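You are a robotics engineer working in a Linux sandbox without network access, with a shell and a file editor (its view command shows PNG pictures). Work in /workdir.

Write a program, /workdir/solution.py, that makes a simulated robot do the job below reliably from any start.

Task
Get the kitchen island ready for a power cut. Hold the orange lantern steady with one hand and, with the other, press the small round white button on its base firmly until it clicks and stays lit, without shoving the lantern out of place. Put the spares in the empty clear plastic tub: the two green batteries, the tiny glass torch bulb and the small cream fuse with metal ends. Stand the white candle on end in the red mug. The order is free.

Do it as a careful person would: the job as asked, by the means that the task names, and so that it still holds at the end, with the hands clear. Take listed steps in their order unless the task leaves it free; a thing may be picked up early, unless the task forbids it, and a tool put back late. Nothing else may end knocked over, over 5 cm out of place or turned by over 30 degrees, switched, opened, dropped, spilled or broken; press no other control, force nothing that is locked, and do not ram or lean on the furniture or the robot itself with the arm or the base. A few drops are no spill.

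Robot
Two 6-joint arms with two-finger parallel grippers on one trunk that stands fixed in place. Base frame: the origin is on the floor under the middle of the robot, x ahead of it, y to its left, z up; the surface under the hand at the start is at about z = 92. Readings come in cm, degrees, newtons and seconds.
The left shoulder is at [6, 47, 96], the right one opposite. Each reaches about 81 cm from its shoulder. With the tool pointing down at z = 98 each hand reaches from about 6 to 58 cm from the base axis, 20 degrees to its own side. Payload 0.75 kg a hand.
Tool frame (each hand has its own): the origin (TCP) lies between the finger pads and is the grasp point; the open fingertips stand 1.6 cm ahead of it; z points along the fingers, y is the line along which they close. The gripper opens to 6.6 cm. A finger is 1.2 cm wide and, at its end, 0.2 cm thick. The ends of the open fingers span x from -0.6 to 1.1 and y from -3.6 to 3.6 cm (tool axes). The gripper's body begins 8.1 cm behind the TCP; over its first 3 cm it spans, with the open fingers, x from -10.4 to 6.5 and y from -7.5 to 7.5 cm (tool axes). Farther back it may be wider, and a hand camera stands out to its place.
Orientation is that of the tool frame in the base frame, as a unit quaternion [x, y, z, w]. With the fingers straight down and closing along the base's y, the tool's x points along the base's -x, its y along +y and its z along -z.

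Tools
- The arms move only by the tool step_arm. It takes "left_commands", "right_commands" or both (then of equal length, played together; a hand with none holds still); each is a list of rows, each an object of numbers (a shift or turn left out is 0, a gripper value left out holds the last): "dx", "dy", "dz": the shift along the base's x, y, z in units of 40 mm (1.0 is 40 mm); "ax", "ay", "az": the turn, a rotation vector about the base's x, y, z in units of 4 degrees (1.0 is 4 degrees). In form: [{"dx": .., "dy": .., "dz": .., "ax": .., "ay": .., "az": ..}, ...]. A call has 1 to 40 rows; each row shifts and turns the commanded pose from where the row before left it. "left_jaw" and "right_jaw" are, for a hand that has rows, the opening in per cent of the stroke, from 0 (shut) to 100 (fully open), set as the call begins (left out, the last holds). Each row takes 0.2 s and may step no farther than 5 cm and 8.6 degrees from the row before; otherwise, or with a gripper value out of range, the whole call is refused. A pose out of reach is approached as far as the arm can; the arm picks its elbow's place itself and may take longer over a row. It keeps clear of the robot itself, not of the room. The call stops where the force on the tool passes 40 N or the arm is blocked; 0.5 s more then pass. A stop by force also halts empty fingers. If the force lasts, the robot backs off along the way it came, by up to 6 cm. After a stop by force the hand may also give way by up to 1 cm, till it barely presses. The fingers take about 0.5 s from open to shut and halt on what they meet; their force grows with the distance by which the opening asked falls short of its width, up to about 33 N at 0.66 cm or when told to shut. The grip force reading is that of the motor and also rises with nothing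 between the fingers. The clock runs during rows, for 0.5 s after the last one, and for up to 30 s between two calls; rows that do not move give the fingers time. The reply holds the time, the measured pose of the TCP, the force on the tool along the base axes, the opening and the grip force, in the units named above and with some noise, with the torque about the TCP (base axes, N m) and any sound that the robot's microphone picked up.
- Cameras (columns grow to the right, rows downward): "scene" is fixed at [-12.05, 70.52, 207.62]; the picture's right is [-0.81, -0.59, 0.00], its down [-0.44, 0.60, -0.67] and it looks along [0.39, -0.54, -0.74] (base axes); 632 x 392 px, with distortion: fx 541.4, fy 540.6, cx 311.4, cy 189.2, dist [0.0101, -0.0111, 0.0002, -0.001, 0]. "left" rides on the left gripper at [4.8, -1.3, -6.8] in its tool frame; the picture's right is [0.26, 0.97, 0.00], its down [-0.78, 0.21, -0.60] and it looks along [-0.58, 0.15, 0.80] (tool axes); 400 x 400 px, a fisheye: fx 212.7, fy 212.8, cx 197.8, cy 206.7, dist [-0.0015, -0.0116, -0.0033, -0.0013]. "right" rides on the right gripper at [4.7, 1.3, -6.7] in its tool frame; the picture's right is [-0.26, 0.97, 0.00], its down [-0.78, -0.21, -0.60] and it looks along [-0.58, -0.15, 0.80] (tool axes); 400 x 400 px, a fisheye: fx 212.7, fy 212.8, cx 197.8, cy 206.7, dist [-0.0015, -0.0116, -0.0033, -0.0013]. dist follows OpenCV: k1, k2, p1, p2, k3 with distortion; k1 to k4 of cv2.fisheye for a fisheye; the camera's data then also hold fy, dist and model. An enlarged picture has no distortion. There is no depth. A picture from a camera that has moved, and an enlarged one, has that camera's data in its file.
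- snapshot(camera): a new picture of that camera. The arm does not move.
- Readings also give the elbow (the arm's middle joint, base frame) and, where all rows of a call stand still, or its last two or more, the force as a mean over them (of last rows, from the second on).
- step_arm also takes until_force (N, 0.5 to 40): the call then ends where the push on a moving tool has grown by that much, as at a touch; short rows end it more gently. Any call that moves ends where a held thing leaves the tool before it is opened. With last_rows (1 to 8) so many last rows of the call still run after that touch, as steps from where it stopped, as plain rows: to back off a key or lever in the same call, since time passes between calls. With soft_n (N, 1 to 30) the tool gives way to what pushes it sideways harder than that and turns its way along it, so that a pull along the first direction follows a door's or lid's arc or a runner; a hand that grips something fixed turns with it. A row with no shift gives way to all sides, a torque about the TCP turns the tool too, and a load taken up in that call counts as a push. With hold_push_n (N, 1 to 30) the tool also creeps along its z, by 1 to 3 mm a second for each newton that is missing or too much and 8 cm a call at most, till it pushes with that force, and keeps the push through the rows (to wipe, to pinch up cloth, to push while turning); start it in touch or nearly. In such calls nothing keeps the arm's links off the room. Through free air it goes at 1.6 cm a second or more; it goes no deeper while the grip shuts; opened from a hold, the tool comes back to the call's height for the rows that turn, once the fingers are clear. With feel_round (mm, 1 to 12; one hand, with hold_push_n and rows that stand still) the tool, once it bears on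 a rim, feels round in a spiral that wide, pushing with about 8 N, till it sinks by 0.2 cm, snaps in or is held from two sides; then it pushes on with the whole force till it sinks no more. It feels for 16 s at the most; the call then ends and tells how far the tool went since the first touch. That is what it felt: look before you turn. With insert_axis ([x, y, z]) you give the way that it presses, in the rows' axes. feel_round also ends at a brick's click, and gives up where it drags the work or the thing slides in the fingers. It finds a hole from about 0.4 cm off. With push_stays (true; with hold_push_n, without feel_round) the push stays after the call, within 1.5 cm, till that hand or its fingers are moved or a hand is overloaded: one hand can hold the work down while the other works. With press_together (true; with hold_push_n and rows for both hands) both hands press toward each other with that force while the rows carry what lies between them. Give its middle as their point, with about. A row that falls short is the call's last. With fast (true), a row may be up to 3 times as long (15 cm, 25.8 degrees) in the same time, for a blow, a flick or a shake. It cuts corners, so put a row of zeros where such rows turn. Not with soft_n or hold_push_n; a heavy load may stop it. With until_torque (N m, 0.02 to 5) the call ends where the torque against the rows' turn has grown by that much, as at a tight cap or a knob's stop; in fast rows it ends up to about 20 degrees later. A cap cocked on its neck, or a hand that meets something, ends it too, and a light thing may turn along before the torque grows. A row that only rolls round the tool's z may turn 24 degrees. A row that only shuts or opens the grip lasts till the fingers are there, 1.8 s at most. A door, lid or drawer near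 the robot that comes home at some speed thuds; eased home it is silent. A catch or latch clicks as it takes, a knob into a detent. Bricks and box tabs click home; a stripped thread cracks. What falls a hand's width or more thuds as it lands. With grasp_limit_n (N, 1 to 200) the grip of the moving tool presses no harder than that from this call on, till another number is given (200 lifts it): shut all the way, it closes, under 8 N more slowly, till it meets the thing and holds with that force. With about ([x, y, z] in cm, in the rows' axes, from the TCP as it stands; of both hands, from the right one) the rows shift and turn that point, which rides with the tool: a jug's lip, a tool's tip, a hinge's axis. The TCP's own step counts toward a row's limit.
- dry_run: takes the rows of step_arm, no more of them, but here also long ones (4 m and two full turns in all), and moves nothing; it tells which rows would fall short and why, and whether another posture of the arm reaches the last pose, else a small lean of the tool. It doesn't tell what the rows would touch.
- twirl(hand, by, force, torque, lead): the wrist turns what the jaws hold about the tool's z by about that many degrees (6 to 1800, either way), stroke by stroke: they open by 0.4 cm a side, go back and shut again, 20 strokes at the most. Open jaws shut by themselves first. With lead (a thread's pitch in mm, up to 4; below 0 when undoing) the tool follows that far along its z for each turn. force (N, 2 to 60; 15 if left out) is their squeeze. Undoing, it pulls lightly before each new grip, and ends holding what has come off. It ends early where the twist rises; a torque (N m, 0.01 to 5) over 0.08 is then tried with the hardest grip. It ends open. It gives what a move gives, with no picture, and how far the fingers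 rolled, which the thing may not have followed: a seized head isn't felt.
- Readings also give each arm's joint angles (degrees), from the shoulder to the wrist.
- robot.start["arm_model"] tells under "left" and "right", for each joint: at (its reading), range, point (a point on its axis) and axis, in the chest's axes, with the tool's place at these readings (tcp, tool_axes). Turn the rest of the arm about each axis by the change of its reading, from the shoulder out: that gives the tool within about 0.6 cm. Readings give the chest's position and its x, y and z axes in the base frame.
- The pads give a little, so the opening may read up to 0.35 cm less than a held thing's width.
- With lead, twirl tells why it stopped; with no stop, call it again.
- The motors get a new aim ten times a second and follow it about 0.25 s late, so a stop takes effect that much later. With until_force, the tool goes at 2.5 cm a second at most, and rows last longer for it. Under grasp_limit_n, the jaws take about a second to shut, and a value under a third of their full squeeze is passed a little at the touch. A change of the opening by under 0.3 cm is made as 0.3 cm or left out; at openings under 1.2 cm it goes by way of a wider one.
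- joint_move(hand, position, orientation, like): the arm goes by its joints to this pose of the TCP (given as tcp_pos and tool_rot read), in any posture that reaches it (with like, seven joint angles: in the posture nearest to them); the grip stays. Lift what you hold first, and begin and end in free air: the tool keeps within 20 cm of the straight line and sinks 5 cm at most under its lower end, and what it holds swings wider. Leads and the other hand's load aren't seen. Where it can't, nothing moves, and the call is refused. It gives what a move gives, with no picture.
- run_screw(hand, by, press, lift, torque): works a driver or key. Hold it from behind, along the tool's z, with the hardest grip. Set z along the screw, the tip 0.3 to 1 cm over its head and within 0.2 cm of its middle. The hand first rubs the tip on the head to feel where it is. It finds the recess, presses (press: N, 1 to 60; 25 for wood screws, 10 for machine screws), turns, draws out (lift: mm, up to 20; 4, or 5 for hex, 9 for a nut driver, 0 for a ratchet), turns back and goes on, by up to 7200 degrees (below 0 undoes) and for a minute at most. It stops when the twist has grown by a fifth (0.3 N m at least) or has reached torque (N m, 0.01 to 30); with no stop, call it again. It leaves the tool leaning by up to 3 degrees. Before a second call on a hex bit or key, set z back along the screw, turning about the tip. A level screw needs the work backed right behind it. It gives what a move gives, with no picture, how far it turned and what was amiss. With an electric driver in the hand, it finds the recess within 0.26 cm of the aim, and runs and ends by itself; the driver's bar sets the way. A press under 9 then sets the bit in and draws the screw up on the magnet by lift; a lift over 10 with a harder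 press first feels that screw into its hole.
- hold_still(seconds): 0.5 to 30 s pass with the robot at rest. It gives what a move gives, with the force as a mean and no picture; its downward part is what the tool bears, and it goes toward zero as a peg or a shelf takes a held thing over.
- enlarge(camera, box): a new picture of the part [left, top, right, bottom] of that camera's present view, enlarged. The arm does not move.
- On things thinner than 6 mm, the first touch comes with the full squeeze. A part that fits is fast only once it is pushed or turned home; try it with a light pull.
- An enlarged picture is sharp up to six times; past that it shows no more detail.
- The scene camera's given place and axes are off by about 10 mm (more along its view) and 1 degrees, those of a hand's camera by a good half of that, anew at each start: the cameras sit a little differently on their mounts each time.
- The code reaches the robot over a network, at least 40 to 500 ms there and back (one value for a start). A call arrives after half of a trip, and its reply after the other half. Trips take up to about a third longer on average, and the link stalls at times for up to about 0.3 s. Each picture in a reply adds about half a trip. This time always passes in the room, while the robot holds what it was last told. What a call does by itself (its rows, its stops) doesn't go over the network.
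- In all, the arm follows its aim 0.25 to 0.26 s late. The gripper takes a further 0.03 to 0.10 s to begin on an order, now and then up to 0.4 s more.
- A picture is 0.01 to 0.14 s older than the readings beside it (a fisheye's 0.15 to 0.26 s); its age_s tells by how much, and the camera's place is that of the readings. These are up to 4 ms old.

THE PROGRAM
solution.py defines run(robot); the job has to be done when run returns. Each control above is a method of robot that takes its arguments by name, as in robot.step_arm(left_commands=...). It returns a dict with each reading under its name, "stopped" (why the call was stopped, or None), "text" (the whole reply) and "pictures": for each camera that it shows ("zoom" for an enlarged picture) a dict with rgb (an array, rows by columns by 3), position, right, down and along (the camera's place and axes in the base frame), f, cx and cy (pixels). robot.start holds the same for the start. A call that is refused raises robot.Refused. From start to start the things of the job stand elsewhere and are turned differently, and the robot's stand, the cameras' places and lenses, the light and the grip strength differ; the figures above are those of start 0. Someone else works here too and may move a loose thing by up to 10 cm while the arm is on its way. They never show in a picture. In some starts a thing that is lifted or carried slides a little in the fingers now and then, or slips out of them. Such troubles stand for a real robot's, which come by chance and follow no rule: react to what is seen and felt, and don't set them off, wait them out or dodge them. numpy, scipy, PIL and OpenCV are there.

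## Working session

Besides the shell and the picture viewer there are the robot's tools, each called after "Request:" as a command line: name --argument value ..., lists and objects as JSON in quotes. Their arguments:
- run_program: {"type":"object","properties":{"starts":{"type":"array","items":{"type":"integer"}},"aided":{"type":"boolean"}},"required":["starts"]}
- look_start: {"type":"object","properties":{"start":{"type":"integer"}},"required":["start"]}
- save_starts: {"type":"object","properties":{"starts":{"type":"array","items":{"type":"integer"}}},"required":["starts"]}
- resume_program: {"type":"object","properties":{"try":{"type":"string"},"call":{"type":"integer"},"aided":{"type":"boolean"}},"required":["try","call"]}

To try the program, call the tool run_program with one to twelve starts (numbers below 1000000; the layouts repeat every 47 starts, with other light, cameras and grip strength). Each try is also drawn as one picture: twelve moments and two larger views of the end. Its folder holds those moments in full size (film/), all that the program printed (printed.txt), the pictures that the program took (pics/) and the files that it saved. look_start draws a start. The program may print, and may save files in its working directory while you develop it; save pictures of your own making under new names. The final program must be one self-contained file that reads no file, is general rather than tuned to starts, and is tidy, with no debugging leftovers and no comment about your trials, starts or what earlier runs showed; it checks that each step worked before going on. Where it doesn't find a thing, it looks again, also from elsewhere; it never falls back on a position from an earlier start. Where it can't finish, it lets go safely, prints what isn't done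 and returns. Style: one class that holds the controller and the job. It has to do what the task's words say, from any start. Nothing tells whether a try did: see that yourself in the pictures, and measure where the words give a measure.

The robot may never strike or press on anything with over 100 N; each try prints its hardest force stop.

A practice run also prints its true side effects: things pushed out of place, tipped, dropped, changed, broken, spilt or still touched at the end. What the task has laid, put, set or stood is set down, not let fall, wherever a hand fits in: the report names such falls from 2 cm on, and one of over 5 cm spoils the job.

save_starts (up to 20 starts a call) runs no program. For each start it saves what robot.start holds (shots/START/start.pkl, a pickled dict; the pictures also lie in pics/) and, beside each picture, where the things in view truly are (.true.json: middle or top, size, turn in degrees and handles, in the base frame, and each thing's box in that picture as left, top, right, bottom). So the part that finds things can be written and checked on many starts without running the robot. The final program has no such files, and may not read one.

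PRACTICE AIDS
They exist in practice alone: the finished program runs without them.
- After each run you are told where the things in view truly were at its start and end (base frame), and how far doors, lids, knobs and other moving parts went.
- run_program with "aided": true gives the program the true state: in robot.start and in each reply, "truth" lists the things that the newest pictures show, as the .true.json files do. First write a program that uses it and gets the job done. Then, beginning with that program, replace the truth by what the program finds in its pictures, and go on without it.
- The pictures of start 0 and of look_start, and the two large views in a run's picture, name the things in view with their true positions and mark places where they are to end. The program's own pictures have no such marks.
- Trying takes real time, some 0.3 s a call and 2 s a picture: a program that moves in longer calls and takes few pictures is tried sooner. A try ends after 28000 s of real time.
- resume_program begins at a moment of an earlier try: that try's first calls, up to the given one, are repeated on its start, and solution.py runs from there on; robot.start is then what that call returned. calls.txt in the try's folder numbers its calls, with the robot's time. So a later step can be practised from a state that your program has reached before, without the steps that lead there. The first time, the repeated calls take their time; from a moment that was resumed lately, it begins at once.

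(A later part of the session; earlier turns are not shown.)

Request:
run_program --starts '[0,2]' --aided true

```text
start 0: the program ran to its end; ended at 9 s after 8 calls; force stops 0; side effects: none; picture: runs/008_start0/film.png
truly, at the start (base frame, cm): wind-up lantern middle [50.4, -5.7, 105.4], turned 166.0 degrees; lantern switch middle [52.0, 0.5, 96.5], slid to -0.0 (shut 0.0, open 0.4); torch battery middle [40.3, 36.5, 95.0], turned -170.0 degrees; food tub middle [48.6, 16.7, 95.5], turned -78.0 degrees; torch battery middle [50.4, 39.7, 95.0], turned 106.0 degrees; torch bulb middle [44.0, 27.0, 92.6], turned -65.0 degrees; cartridge fuse middle [33.8, 26.2, 92.7], turned 15.0 degrees; household candle middle [34.2, -14.4, 93.0], turned -152.0 degrees; red mug middle [41.3, -32.7, 96.5], turned -53.0 degrees; lantern crank middle [41.8, -3.5, 95.5], turned to 0.0 degrees (shut 0.0, open 360.0); island gadget cupboard right drawer middle [46.8, -51.7, 76.8], slid to 0.0 (shut 0.0, open 30.0); coconut piece middle [63.7, 19.3, 93.1], turned 96.0 degrees; juice glass middle [63.0, 5.0, 96.8], turned 90.0 degrees; coconut piece middle [63.7, 24.7, 93.1], turned 105.0 degrees; fried plantain piece middle [67.6, -38.4, 93.9], turned 90.0 degrees
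truly, at the end (base frame, cm): wind-up lantern middle [50.4, -5.7, 105.4], turned 166.0 degrees; lantern switch middle [52.0, 0.5, 96.5], slid to -0.0 (shut 0.0, open 0.4); torch battery middle [40.3, 36.5, 95.0], turned -170.0 degrees; food tub middle [48.6, 16.7, 95.5], turned -78.0 degrees; torch battery middle [50.4, 39.7, 95.0], turned 106.0 degrees; torch bulb middle [44.0, 27.0, 92.6], turned -65.0 degrees; cartridge fuse middle [33.8, 26.2, 92.7], turned 15.0 degrees; household candle middle [34.2, -14.4, 93.0], turned -152.0 degrees; red mug middle [41.3, -32.7, 96.5], turned -53.0 degrees
truly, parts that move: lantern switch slides from 0 (shut) to 4 (open) mm: -0 at the start, -0 to -0 on the way, -0 at the end; lantern crank turns from 0 (shut) to 360 (open) degrees: 0 at the start, 0 to 0 on the way, 0 at the end; island gadget cupboard right drawer slides from 0 (shut) to 300 (open) mm: 0 at the start, 0 to 0 on the way, 0 at the end
/dev/job.py", line 682, in travel
    path = self.route(arm, goal)
  File "/workdir/dev/job.py", line 673, in route
    reached, reaching = reached + [via] * out, reaching + [via] * back
                                  ~~~~~~^~~~~
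TypeError: can't multiply sequence by non-int of type 'numpy.bool'

start 2: the program ran to its end; ended at 43 s after 21 calls; force stops 0; side effects: none; picture: runs/008_start2/film.png
truly, at the start (base frame, cm): wind-up lantern middle [48.9, -12.1, 105.4], turned 57.0 degrees; torch battery middle [37.4, 9.3, 95.0], turned 55.0 degrees; food tub middle [51.9, 11.5, 95.5], turned -15.0 degrees; torch battery middle [46.3, 26.6, 95.0], turned 151.0 degrees; torch bulb middle [32.5, 3.8, 92.6], turned 120.0 degrees; cartridge fuse middle [35.8, 25.5, 92.7], turned 93.0 degrees; household candle middle [36.0, -22.0, 93.0], turned 180.0 degrees; red mug middle [43.0, -38.3, 96.5], turned -28.0 degrees; sugar cane stick middle [59.2, 48.0, 93.4], turned -176.0 degrees; sugar cane stick middle [62.8, 48.0, 93.4], turned -4.0 degrees; juice glass middle [62.0, 30.0, 96.8], turned 90.0 degrees
truly, at the end (base frame, cm): wind-up lantern middle [48.9, -12.1, 105.4], turned 57.0 degrees; torch battery middle [37.4, 9.3, 95.0], turned 55.0 degrees; food tub middle [51.9, 11.5, 95.5], turned -15.0 degrees; torch battery middle [46.3, 26.6, 95.0], turned 151.0 degrees; torch bulb middle [32.5, 3.8, 92.6], turned 120.0 degrees; cartridge fuse middle [35.8, 25.5, 92.7], turned 93.0 degrees; household candle middle [36.0, -22.0, 93.0], turned 180.0 degrees; red mug middle [43.0, -38.3, 96.5], turned -28.0 degrees; sugar cane stick middle [59.2, 48.0, 93.4], turned -176.0 degrees; sugar cane stick middle [62.8, 48.0, 93.4], turned -4.0 degrees
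truly, parts that move: lantern switch slides from 0 (shut) to 4 (open) mm: -0 at the start, -0 to -0 on the way, -0 at the end; island bowl cupboard left drawer slides from 0 (shut) to 300 (open) mm: 0 at the start, 0 to 0 on the way, 0 at the end; cane mill crank turns from 0 (shut) to 360 (open) degrees: -0 at the start, -0 to -0 on the way, -0 at the end; lantern crank turns from 0 (shut) to 360 (open) degrees: 0 at the start, 0 to 0 on the way, 0 at the end; island gadget cupboard right drawer slides from 0 (shut) to 300 (open) mm: 0 at the start, 0 to 0 on the way, 0 at the end; island gadget cupboard left drawer slides from 0 (shut) to 300 (open) mm: 0 at the start, 0 to 0 on the way, 0 at the end
```

```bash
cd /workdir && ls && wc -l src/* && cat src/00_head.py src/10_geom.py
```

```text
dev
pics
runs
shots
solution.py
src
start0
   33 src/00_head.py
  217 src/10_geom.py
  254 src/20_views.py
   10 src/30_things.py
  203 src/40_ctrl.py
  192 src/50_see.py
    4 src/99_run.py
  913 total
"""Gets the kitchen island ready for a power cut.

The scene camera's pictures are joined into a chart of the worktop's grain.
Each hand picture is matched to that chart, which tells where the hand truly
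is. Things are found by fitting simple solids to their colours and edges, and
every move is planned against those solids.

Lengths are in cm, angles in degrees and forces in N, all in the base frame.
"""
from types import SimpleNamespace

import cv2
import numpy as np
from scipy.optimize import least_squares, minimize
from scipy.spatial.transform import Rotation

TOP = 92.0                              # height of the worktop
UP = np.array([0.0, 0.0, 1.0])
DOWN = np.diag([-1.0, 1.0, -1.0])       # the tool, pointing straight down
CELL = 0.12                             # size of a cell of the chart
CHART_LOW = np.array([20.0, -80.0])
CHART_SHAPE = (600, 1320)
WORK_LOW, WORK_HIGH = np.array([28.0, -62.0]), np.array([74.0, 60.0])

STROKE = 6.6                            # full opening of a gripper
TIP = np.array([0.25, 0.0, 1.6])        # middle of the fingertips, tool frame
TIP_HALF_WIDTH = 0.5
JOINT_SPREAD = np.array([1.5, 1.0, 1.0, 4.0, 1.5, 2.0])    # likely errors of the joints' readings
POSE_SPREAD = np.array([0.2, 0.2, 0.2, 0.5, 0.5, 0.5])     # likely errors of the pose once those are known


class Setback(Exception):
    """A step did not work and may be tried afresh."""


# ---------------------------------------------------------------- geometry

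def unit(v):
    v = np.asarray(v, float)
    return v / (np.linalg.norm(v, axis=-1, keepdims=True) + 1e-12)


def length(v):
    return np.sqrt(np.sum(np.square(v), axis=-1))


def turn(vector):
    """The rotation matrix of a rotation vector."""
    return Rotation.from_rotvec(vector, degrees=True).as_matrix()


def turn_between(start, end):
    """The rotation vector that takes one orientation to another."""
    return Rotation.from_matrix(end @ np.swapaxes(start, -1, -2)).as_rotvec(degrees=True)


def about(axis, angle):
    """Rotation matrices about the x (0), y (1) or z (2) axis."""
    angle = np.radians(angle)
    i, j = (axis + 1) % 3, (axis + 2) % 3
    matrix = np.zeros(np.shape(angle) + (3, 3))
    matrix[..., axis, axis] = 1
    matrix[..., i, i] = matrix[..., j, j] = np.cos(angle)
    matrix[..., j, i] = np.sin(angle)
    matrix[..., i, j] = -np.sin(angle)
    return matrix


def heading(angle):
    return about(2, angle)[..., 0]


def bearing(v):
    return np.degrees(np.arctan2(v[..., 1], v[..., 0]))


def wrap(angle):
    return (angle + 180) % 360 - 180


def frame(z, y):
    """Tool orientations that point along z and close as nearly as may be along y."""
    z = unit(z)
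    x = unit(np.cross(y, z))
    return np.stack(np.broadcast_arrays(x, np.cross(z, x), z), axis=-1)


def at_height(point, height):
    return np.array([point[0], point[1], TOP + height])


def ring(centre, axis, radius, count=24):
    a = unit(np.cross(axis, UP if abs(unit(axis)[2]) < 0.9 else [1.0, 0, 0]))
    b = np.cross(unit(axis), a)
    angle = np.linspace(0, 2 * np.pi, count, endpoint=False)[:, None]
    return centre + radius * (a * np.cos(angle) + b * np.sin(angle))


# -------------------------------------------------------------- kinematics

def make_arm(name, start):
    """An arm's dimensions and state. Mirrored joints are given a common sense."""
    model = start["arm_model"][name]
    joints = [i for i, (low, high) in enumerate(model["range"]) if high > low]
    points, axes = np.array(model["point"])[joints], np.array(model["axis"])[joints]
    shoulder, elbow, wrist, tcp = points[1], points[2], points[4], np.array(model["tcp"])
    sense = np.ones(6)
    sense[[0, 3, 5]] = np.sign([axes[0] @ UP, axes[3] @ (wrist - elbow), axes[5] @ (tcp - wrist)])
    q = np.array(model["at"])[joints] * sense
    lean = np.degrees(np.arctan2((elbow - shoulder) @ heading(q[0]), (elbow - shoulder)[2]))
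    limits = np.sort(np.array(model["range"])[joints] * sense[:, None], axis=1)
    return SimpleNamespace(
        name=name, joints=joints, sense=sense, low=limits[:, 0], high=limits[:, 1],
        shoulder=shoulder + start["chest position"], crook=lean - q[1],
        links=length([elbow - shoulder, wrist - elbow, tcp - wrist]),
        way=np.ones(6), offsets=np.zeros(6), slip=np.zeros(6), fixes=[],
        lens=None, lens_axes=None, lens_error=np.zeros(3), opening=STROKE, load=None)


def chain(arm, q):
    """Elbow, wrist and TCP positions, and the forearm's and the tool's orientations."""
    q = np.asarray(q, float)
    swing = about(2, q[..., 0])
    elbow = arm.shoulder + arm.links[0] * (swing @ about(1, q[..., 1] + arm.crook))[..., 2]
    forearm = swing @ about(1, q[..., 1] + q[..., 2]) @ about(2, q[..., 3])
    wrist = elbow + arm.links[1] * forearm[..., 2]
    tool = forearm @ about(1, q[..., 4]) @ about(2, q[..., 5])
    return elbow, wrist, wrist + arm.links[2] * tool[..., 2], forearm, tool


def forward(arm, q):
    _, _, tcp, _, tool = chain(arm, q)
    return tcp, tool


def inverse(arm, tcp, tool, branch):
    """Joint angles for tool poses; branch is the sign of the wrist's bend."""
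    upper, lower, hand = arm.links
    reach = tcp - hand * tool[..., 2] - arm.shoulder
    span = length(reach)
    bend = np.arccos(np.clip((span ** 2 - upper ** 2 - lower ** 2) / (2 * upper * lower), -1, 1))
    lean = np.arccos(reach[..., 2] / span) - np.arctan2(lower * np.sin(bend), upper + lower * np.cos(bend))
    swing, lean, bend = bearing(reach), np.degrees(lean), np.degrees(bend)
    rest = np.swapaxes(about(2, swing) @ about(1, lean + bend), -1, -2) @ tool
    roll = np.arctan2(branch * rest[..., 1, 2], branch * rest[..., 0, 2])
    pitch = branch * np.arccos(np.clip(rest[..., 2, 2], -1, 1))
    spin = np.arctan2(branch * rest[..., 2, 1], -branch * rest[..., 2, 0])
    return np.stack([swing, lean - arm.crook, bend + arm.crook, *np.degrees([roll, pitch, spin])], axis=-1)


def comfort(arm, q):
    """Degrees to the nearest joint limit or singular posture; negative if there is none to spare."""
    motor = q - arm.offsets
    limits = np.minimum(motor - arm.low - 4, arm.high - 4 - motor).min(axis=-1)
    elbow = np.minimum(q[..., 2] - arm.crook - 9, 150 - q[..., 2])
    return np.minimum(limits, np.minimum(elbow, np.abs(q[..., 4]) - 11))


def joint_torques(arm, q, force):
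    """The torques (N m) with which the fingertips exert a force."""
    elbow, wrist, tcp, forearm, tool = chain(arm, q)
    across = about(2, q[0])[:, 1]
    axes = np.array([UP, across, across, forearm[:, 2], forearm[:, 1], tool[:, 2]])
    levers = tcp + tool @ TIP - np.array([arm.shoulder, arm.shoulder, elbow, wrist, wrist, wrist])
    return np.cross(axes, levers) @ force / 100


def trail(arm, q, way):
    """How far the aim has to lead each joint that moves forward (way 1) or backward (-1)."""
    reach = length((chain(arm, q)[1] - arm.shoulder)[:2])
    return np.where(way > 0, [0.2, -0.17, 0.15, 0.3, 0.22, 0.3], [-0.2, -0.45 - 0.036 * reach, -0.8, -0.3, -0.4, -0.3])


# -------------------------------------------------------------- collisions

def hand_spheres(arm, opening):
    """Spheres (x, y, z, radius) in the tool frame that cover the hand."""
    side = 1 if arm.shoulder[1] < 0 else -1
    spheres = [(0, 0, -20, 4.0), (0, 0, -15.5, 3.8), (-1, 0, -11.5, 3.3), (-5, 0, -11.3, 2.2),
               (-8.2, 0, -11, 3.2), (5.2, 1.45 * side, -7.6, 1.4), (3.3, 1.45 * side, -8.1, 0.8)]
    spheres += [(x, y, -8.5, 1.45) for x in (-1.2, 1.2) for y in np.linspace(-6.4, 6.4, 7)]
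    for back, radius in ((0.15, 0.15), (0.7, 0.26), (1.4, 0.4), (2.3, 0.58), (3.5, 0.82), (5.0, 1.12), (7.0, 1.3)):
        spread = min(TIP_HALF_WIDTH + 0.35 * back, 2.8) - radius
        middle = TIP[0] * max(0.0, 1 - back / 7)
        spheres += [(middle + x, sign * (opening / 2 + radius), TIP[2] - back, radius)
                    for x in (-spread, 0, spread) for sign in (-1, 1)]
    return np.array(spheres, float)


def arm_spheres(arm, q, opening, load=None):
    """Centres and radii of the spheres that cover an arm, its hand and its load."""
    elbow, wrist, tcp, _, tool = chain(arm, q)
    local = hand_spheres(arm, opening)
    if load is not None:
        local = np.vstack([local, load])
    hand = tcp[..., None, :] + local[:, :3] @ np.swapaxes(tool, -1, -2)
    links = [arm.shoulder + (elbow - arm.shoulder) * t for t in (0.6, 0.8, 1.0)]
    links += [elbow + (wrist - elbow) * t for t in (0.17, 0.33, 0.5, 0.67, 0.83)]
    centres = np.concatenate([np.stack(links, axis=-2), hand], axis=-2)
    return centres, np.r_[np.full(len(links), 3.8), local[:, 3]]


def box_distance(*excess):
    """Signed distance from a box, given how far a point lies beyond each pair of sides."""
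    excess = np.stack(excess, axis=-1)
    return length(np.maximum(excess, 0)) + np.minimum(excess.max(axis=-1), 0)


def column(centre, radius, low, high):
    """An upright cylinder between two heights over the worktop, as a distance function."""
    return lambda p: box_distance(length(p[..., :2] - centre[:2]) - radius,
                                  np.abs(p[..., 2] - TOP - (low + high) / 2) - (high - low) / 2)


def rod(start, end, radius):
    """A rod with round ends, as a distance function."""
    def distance(p):
        along = np.clip(np.sum((p - start) * (end - start), axis=-1) / (length(end - start) ** 2 + 1e-9), 0, 1)
        return length(p - start - along[..., None] * (end - start)) - radius
    return distance


def worktop(p):
    return p[..., 2] - TOP


def clearance(centres, radii, solids):
    """The least gap between sets of spheres and any of the solids."""
    gap = np.full(centres.shape[:-2], 50.0)
    for solid in solids:
        gap = np.minimum(gap, (solid(centres) - radii).min(axis=-1))
    return gap


def arm_solids(arm, q):
    """An arm at rest, as solids for the other one to avoid."""
    elbow, wrist, tcp, _, tool = chain(arm, q)
    half = arm.opening / 2 + 1
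    rods = [((0, 0, -20), (0, 0, -11.5), 4.0), ((-3, 0, -11), (-8.2, 0, -11), 3.2),
            ((0, -6, -8.5), (0, 6, -8.5), 2.7), ((0, 0, -8), (5.2, 0, -7.6), 2.9),
            ((0, -half, -4.5), (0, half, -4.5), 3.0), ((0, -half, 0.3), (0, half, 0.3), 1.4)]
    return ([rod(arm.shoulder, elbow, 4.5), rod(elbow, wrist, 4.0)]
            + [rod(tcp + tool @ start, tcp + tool @ end, radius) for start, end, radius in rods])


def own_gap(arm, q, centres, radii):
    """The gap between a hand, with its load, and the links of its own arm."""
    elbow, wrist = (point[..., None, :] for point in chain(arm, q)[:2])
    links = [rod(elbow, wrist, 2.8), rod(arm.shoulder, elbow, 4.0), rod(arm.shoulder - 12 * UP, arm.shoulder, 9.0)]
    return clearance(centres[..., 11:, :], radii[11:], links)
```

```bash
cd /workdir && cat src/20_views.py src/30_things.py
```

```text
# ------------------------------------------------------- cameras and chart

def make_view(picture):
    """A picture with its camera; seen marks the pixels that show the room."""
    rgb = picture["rgb"]
    return SimpleNamespace(
        rgb=rgb, seen=np.ones(rgb.shape[:2], np.uint8), cues={}, white=None,
        position=np.array(picture["position"], float),
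        axes=Rotation.from_matrix(np.stack([picture[a] for a in ("right", "down", "along")], 1)).as_matrix(),
        focal=np.array([picture["f"], picture.get("fy", picture["f"])]),
        centre=np.array([picture["cx"], picture["cy"]]),
        model=picture.get("model"), dist=picture.get("dist"))


def moved(view, change):
    """The view with its camera shifted and turned."""
    return SimpleNamespace(**{**vars(view), "position": view.position + change[:3],
                              "axes": turn(change[3:]) @ view.axes})


def project(view, points):
    x, y, z = np.moveaxis((points - view.position) @ view.axes, -1, 0)
    k = view.dist
    if view.model == "fisheye":
        off = np.hypot(x, y) + 1e-9
        angle = np.minimum(np.arctan2(off, z), 1.5)
        a2 = angle ** 2
        scale = angle * (1 + a2 * (k[0] + a2 * (k[1] + a2 * (k[2] + a2 * k[3])))) / off
        x, y = x * scale, y * scale
    else:
        x, y = x / np.maximum(z, 0.1), y / np.maximum(z, 0.1)
        if view.model == "radial":
            r2 = np.minimum(x * x + y * y, 2)
            scale = 1 + r2 * (k[0] + r2 * (k[1] + r2 * k[4]))
            x, y = (x * scale + 2 * k[2] * x * y + k[3] * (r2 + 2 * x * x),
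                    y * scale + k[2] * (r2 + 2 * y * y) + 2 * k[3] * x * y)
    return view.centre + view.focal * np.stack([x, y], axis=-1)


def sample(image, pixels):
    """An image's values at some pixels; zero outside it."""
    pixels = np.clip(pixels, -9, 9999).astype(np.float32)
    grid = pixels.reshape(-1, pixels.shape[-2], 2) if pixels.ndim > 1 else pixels[None, None]
    values = cv2.remap(image.astype(np.float32, copy=False), grid, None, cv2.INTER_LINEAR)
    return values.reshape(pixels.shape[:-1] + image.shape[2:])


def blur(image, sigma):
    return cv2.GaussianBlur(image.astype(np.float32, copy=False), (0, 0), sigma)


def masked_blur(image, mask, sigma):
    return blur(image * mask, sigma) / (blur(mask, sigma) + 1e-3)


def grow(mask, radius):
    """A mask widened by some pixels, or narrowed if the radius is negative."""
    kernel = cv2.getStructuringElement(cv2.MORPH_ELLIPSE, (2 * abs(radius) + 1,) * 2)
    return (cv2.dilate if radius > 0 else cv2.erode)(mask.astype(np.uint8), kernel)


def paint(canvas, pixels, value):
    """Fills the convex outline of some pixels."""
    hull = cv2.convexHull(np.round(np.clip(pixels, -3000, 3000) * 16).astype(np.int32))
    cv2.fillConvexPoly(canvas, hull, value, cv2.LINE_8, 4)


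def finger_outline(side, opening):
    """Points along the edges of one finger, in the tool frame."""
    back = np.linspace(0, 7.5, 16)
    spread = np.minimum(TIP_HALF_WIDTH + 0.36 * back, 2.9)
    middle = TIP[0] * (1 - back / 7.5)
    faces = (0.05 * back, np.minimum(0.15 + 0.43 * back, 2.7))
    return np.vstack([np.stack([middle + edge * spread, side * (opening / 2 + face), TIP[2] - back], 1)
                      for edge in (-1, 1) for face in faces])


def plane_grid(low, shape, height=0.0, cell=CELL):
    x, y = np.meshgrid(*(low[i] + cell * np.arange(shape[i]) for i in (0, 1)), indexing="ij")
    return np.stack([x, y, np.full_like(x, TOP + height)], axis=-1)


def footprint(view, slope=2.2):
    """The window of the chart that a view shows well, its points, pixels and valid cells."""
    coarse = plane_grid(CHART_LOW, np.array(CHART_SHAPE) // 12, cell=12 * CELL)

    def shown(points):
        pixels, ray = project(view, points), points - view.position
        return pixels, (sample(view.seen, pixels) > 0.99) & (length(ray[..., :2]) < -slope * ray[..., 2])

    cells = 12 * np.argwhere(shown(coarse)[1])
    if len(cells) < 8:
        return None
    low, high = np.maximum(cells.min(0) - 12, 0), np.minimum(cells.max(0) + 12, CHART_SHAPE)
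    points = plane_grid(CHART_LOW + CELL * low, high - low)
    return (slice(low[0], high[0]), slice(low[1], high[1])), points, *shown(points)


def worktop_colour(view):
    """The colour of the worktop in a view: the commonest bright, greyish one on its plane."""
    points = plane_grid(WORK_LOW, (WORK_HIGH - WORK_LOW).astype(int) * 2, cell=0.5)
    pixels = project(view, points)
    colours = sample(view.rgb, pixels)[sample(view.seen, pixels) > 0.99]
    if len(colours) < 200:
        colours = view.rgb[view.seen > 0].astype(float)
    level = colours.mean(1)
    grey = np.ptp(colours, axis=1) < 0.33 * level + 1
    if grey.sum() < 50:
        return np.full(3, 170.0)
    return np.median(colours[grey & (level > 0.72 * np.percentile(level[grey], 85))], axis=0)


def tones(view):
    """Per pixel and relative to the worktop: log brightness, log red/green and log green/blue."""
    if "tones" not in view.cues:
        logs = np.log((view.rgb + np.float32(6)) / (view.white + 6).astype(np.float32))
        view.cues["tones"] = np.stack([np.log(np.exp(logs).mean(2)), logs[..., 0] - logs[..., 1],
                                       logs[..., 1] - logs[..., 2]], axis=-1)
    return view.cues["tones"]


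def grain(view):
    """The worktop's grain as seen from above: window, points, pixels, pattern and valid cells."""
    found = footprint(view)
    if found is None:
        return None
    window, points, pixels, valid = found
    tone = sample(tones(view), pixels)
    soft = blur(tone, 1.5)
    valid = grow(valid & (soft[..., 0] > -0.85) & (length(soft[..., 1:]) < 0.17), -2).astype(np.float32)
    detail = masked_blur(tone[..., 0], valid, 1.2) - masked_blur(tone[..., 0], valid, 5)
    strength = np.sqrt(masked_blur(detail ** 2, valid, 12) + 5e-5)
    return window, points, pixels, np.clip(detail / strength, -2, 2) * valid, valid


def match_grain(chart, view, search, half):
    """Finds patches of a view in the chart. Gives where they seem to lie, where they do, and their number."""
    found = grain(view)
    if found is None:
        return np.zeros((0, 3)), np.zeros((0, 3)), 0
    window, points, _, pattern, valid = found
    padded = cv2.copyMakeBorder(chart, *[search + half] * 4, cv2.BORDER_CONSTANT, value=0)
    usable = cv2.blur(valid * (chart[window] != 0), (2 * half,) * 2, borderType=cv2.BORDER_CONSTANT) > 0.65
    usable[:half], usable[-half:], usable[:, :half], usable[:, -half:] = False, False, False, False
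    stride = int(np.clip(np.sqrt(usable.sum() / 220), half // 2, 40))
    tried = stride * np.argwhere(usable[::stride, ::stride])
    seems, lies = [], []
    for i, j in tried:
        patch = pattern[i - half:i + half, j - half:j + half]
        row, col, size = i + window[0].start, j + window[1].start, 2 * (search + half)
        fit = cv2.matchTemplate(padded[row:row + size, col:col + size], patch, cv2.TM_CCORR)
        a, b = np.unravel_index(fit.argmax(), fit.shape)
        if 0 < min(a, b) and max(a, b) < 2 * search and fit[a, b] > 0.3 * np.sum(patch ** 2):
            fine = [(low - high) / (2 * (low - 2 * peak + high) - 1e-9)
                    for low, peak, high in (fit[a - 1:a + 2, b], fit[a, b - 1:b + 2])]
            seems.append(points[i, j])
            lies.append(points[i, j] + CELL * np.array([a - search + fine[0], b - search + fine[1], 0]))
    return np.array(seems), np.array(lies), len(tried)


def register(chart, view, doubt):
    """Corrects a hand camera's pose by the chart, or gives None if the match is poor.

    doubt is how many times the usual error the pose may be off.
    """
    change, spread = np.zeros(6), doubt * np.array([0.5, 0.5, 0.5, 1.0, 1.0, 1.0])
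    for search, half, tolerance in ((int(20 * doubt), 18, 0.2 + 0.1 * doubt), (9, 13, 0.2), (4, 13, 0.15)):
        guess = moved(view, change)
        seems, lies, tried = match_grain(chart, guess, search, half)
        if len(seems) < 10:
            return None
        agree = cv2.findHomography(seems[:, :2], lies[:, :2], cv2.RANSAC, tolerance, maxIters=6000)[1].ravel() > 0
        if agree.sum() < 10:
            return None
        points, pixels = lies[agree], project(guess, seems[agree])
        change = least_squares(lambda c: np.r_[(project(moved(view, c), points) - pixels).ravel() / 1.5, c / spread],
                               change, loss="soft_l1", f_scale=0.5).x
    fixed = moved(view, change)
    misfit = np.median(length(project(fixed, points) - pixels))
    if len(points) < max(14, 0.45 * tried) or misfit > 1.5 or np.abs(change / spread).max() > 5:
        return None
    fixed.points, fixed.pixels = points, pixels
    return fixed


def finger_corners(opening):
    """The corners of both fingertips that face the hand camera, in the tool frame."""
    return np.array([TIP + [TIP_HALF_WIDTH, side * (opening / 2 + 0.1), 0] for side in (-1, 1)])


def camera_offset(views, opening):
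    """How far a hand camera sits from its given place, judged by where it sees the open fingertips.

    The views are given in the tool frame. Only the fingers are dark in all of them.
    """
    level = np.max([tones(view)[..., 0] for view in views], axis=0)
    level = cv2.resize(np.exp(np.minimum(level, 0)), None, fx=4, fy=4, interpolation=cv2.INTER_CUBIC)
    view, corners, found = views[0], finger_corners(opening), []
    blobs = cv2.connectedComponents(grow(grow(level < 0.55, -3), 3))[1]
    for side, corner in zip((-1, 1), corners):
        expected = project(view, corner)
        edges = unit(project(view, corner + np.array([[-1, 0, 0], [0.36, 0.43 * side, -1]])) - expected)
        rows, cols = np.nonzero(blobs)
        pixels = (np.stack([cols, rows], 1) - 1.5) / 4
        labels = blobs[rows, cols]
        body = length(pixels - project(view, corner + [0, 0.9 * side, -2.5])) < 45
        if not body.any():
            return None
        pixels = pixels[(labels == np.bincount(labels[body]).argmax()) & (length(pixels - expected) < 60)]
        if not len(pixels):
            return None
        ahead = pixels @ -unit(edges.sum(0))
        found.append(pixels[ahead > ahead.max() - 0.3].mean(0))
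    fit = least_squares(lambda shift: (project(view, corners - shift) - found).ravel(), np.zeros(3))
    return fit.x if np.abs(fit.fun).max() < 2.5 and length(fit.x) < 2.2 else None


def front_edge(chart):
    """The x of the worktop's edge that faces the robot."""
    covered = (chart != 0).mean(axis=1)
    return CHART_LOW[0] + CELL * np.argmax(covered > 0.5 * covered.max()) - 0.3


def spaced(low, high, size):
    """Where to begin pieces of a size so that they cover a range and overlap a little."""
    count = max(1, int(np.ceil((high - low - 0.06 * size) / (0.94 * size))))
    return np.linspace(low, high - size, count) if count > 1 else [(low + high - size) / 2]


def mosaic(tiles, whole):
    """Joins enlargements of one camera, evening out their exposure by its whole picture."""
    focal = tiles[0].focal
    corners = np.array([(corner - tile.centre) / tile.focal * focal for tile in tiles
                        for corner in (np.zeros(2), np.array(tile.rgb.shape[1::-1]))])
    centre, size = -corners.min(0), tuple(np.ptp(corners, axis=0).astype(int).tolist())
    total, weight = np.zeros(size[::-1] + (3,), np.float32), np.zeros(size[::-1], np.float32)
    for tile in tiles:
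        rows, cols = tile.rgb.shape[:2]
        pixels = np.stack(np.meshgrid(np.arange(8, cols, 8), np.arange(8, rows, 8)), axis=-1).astype(float)
        rays = np.dstack([(pixels - tile.centre) / tile.focal, np.ones(pixels.shape[:2])]) @ tile.axes.T
        own, wanted = sample(blur(tile.rgb, 2), pixels), sample(whole.rgb, project(whole, tile.position + 100 * rays))
        usable = (own.min(2) > 40) & (own.max(2) < 245) & (wanted.min(2) > 40)
        gain = np.median(wanted[usable] / own[usable], axis=0) if usable.sum() > 20 else np.ones(3)
        scale = focal / tile.focal
        warp = np.c_[np.diag(scale), centre - scale * tile.centre]
        inside = np.minimum.outer(np.minimum(np.arange(rows), np.arange(rows)[::-1]),
                                  np.minimum(np.arange(cols), np.arange(cols)[::-1]))
        share = cv2.warpAffine(np.clip(inside - 2, 0, 20).astype(np.float32), warp, size)
        total += share[..., None] * cv2.warpAffine((tile.rgb * gain).astype(np.float32), warp, size, flags=cv2.INTER_CUBIC)
        weight += share
    return SimpleNamespace(**{**vars(tiles[0]), "centre": centre, "seen": (weight > 0).astype(np.uint8),
                              "rgb": np.clip(total / np.maximum(weight, 1e-6)[..., None], 0, None)})


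# ------------------------------------------------------------------ things

def make_thing(kind, centre, yaw=0.0):
    return SimpleNamespace(kind=kind, centre=np.array(centre, float), yaw=float(yaw))


def thing_solids(thing):
    return [column(thing.centre, 6.5, 0, 27)]
```

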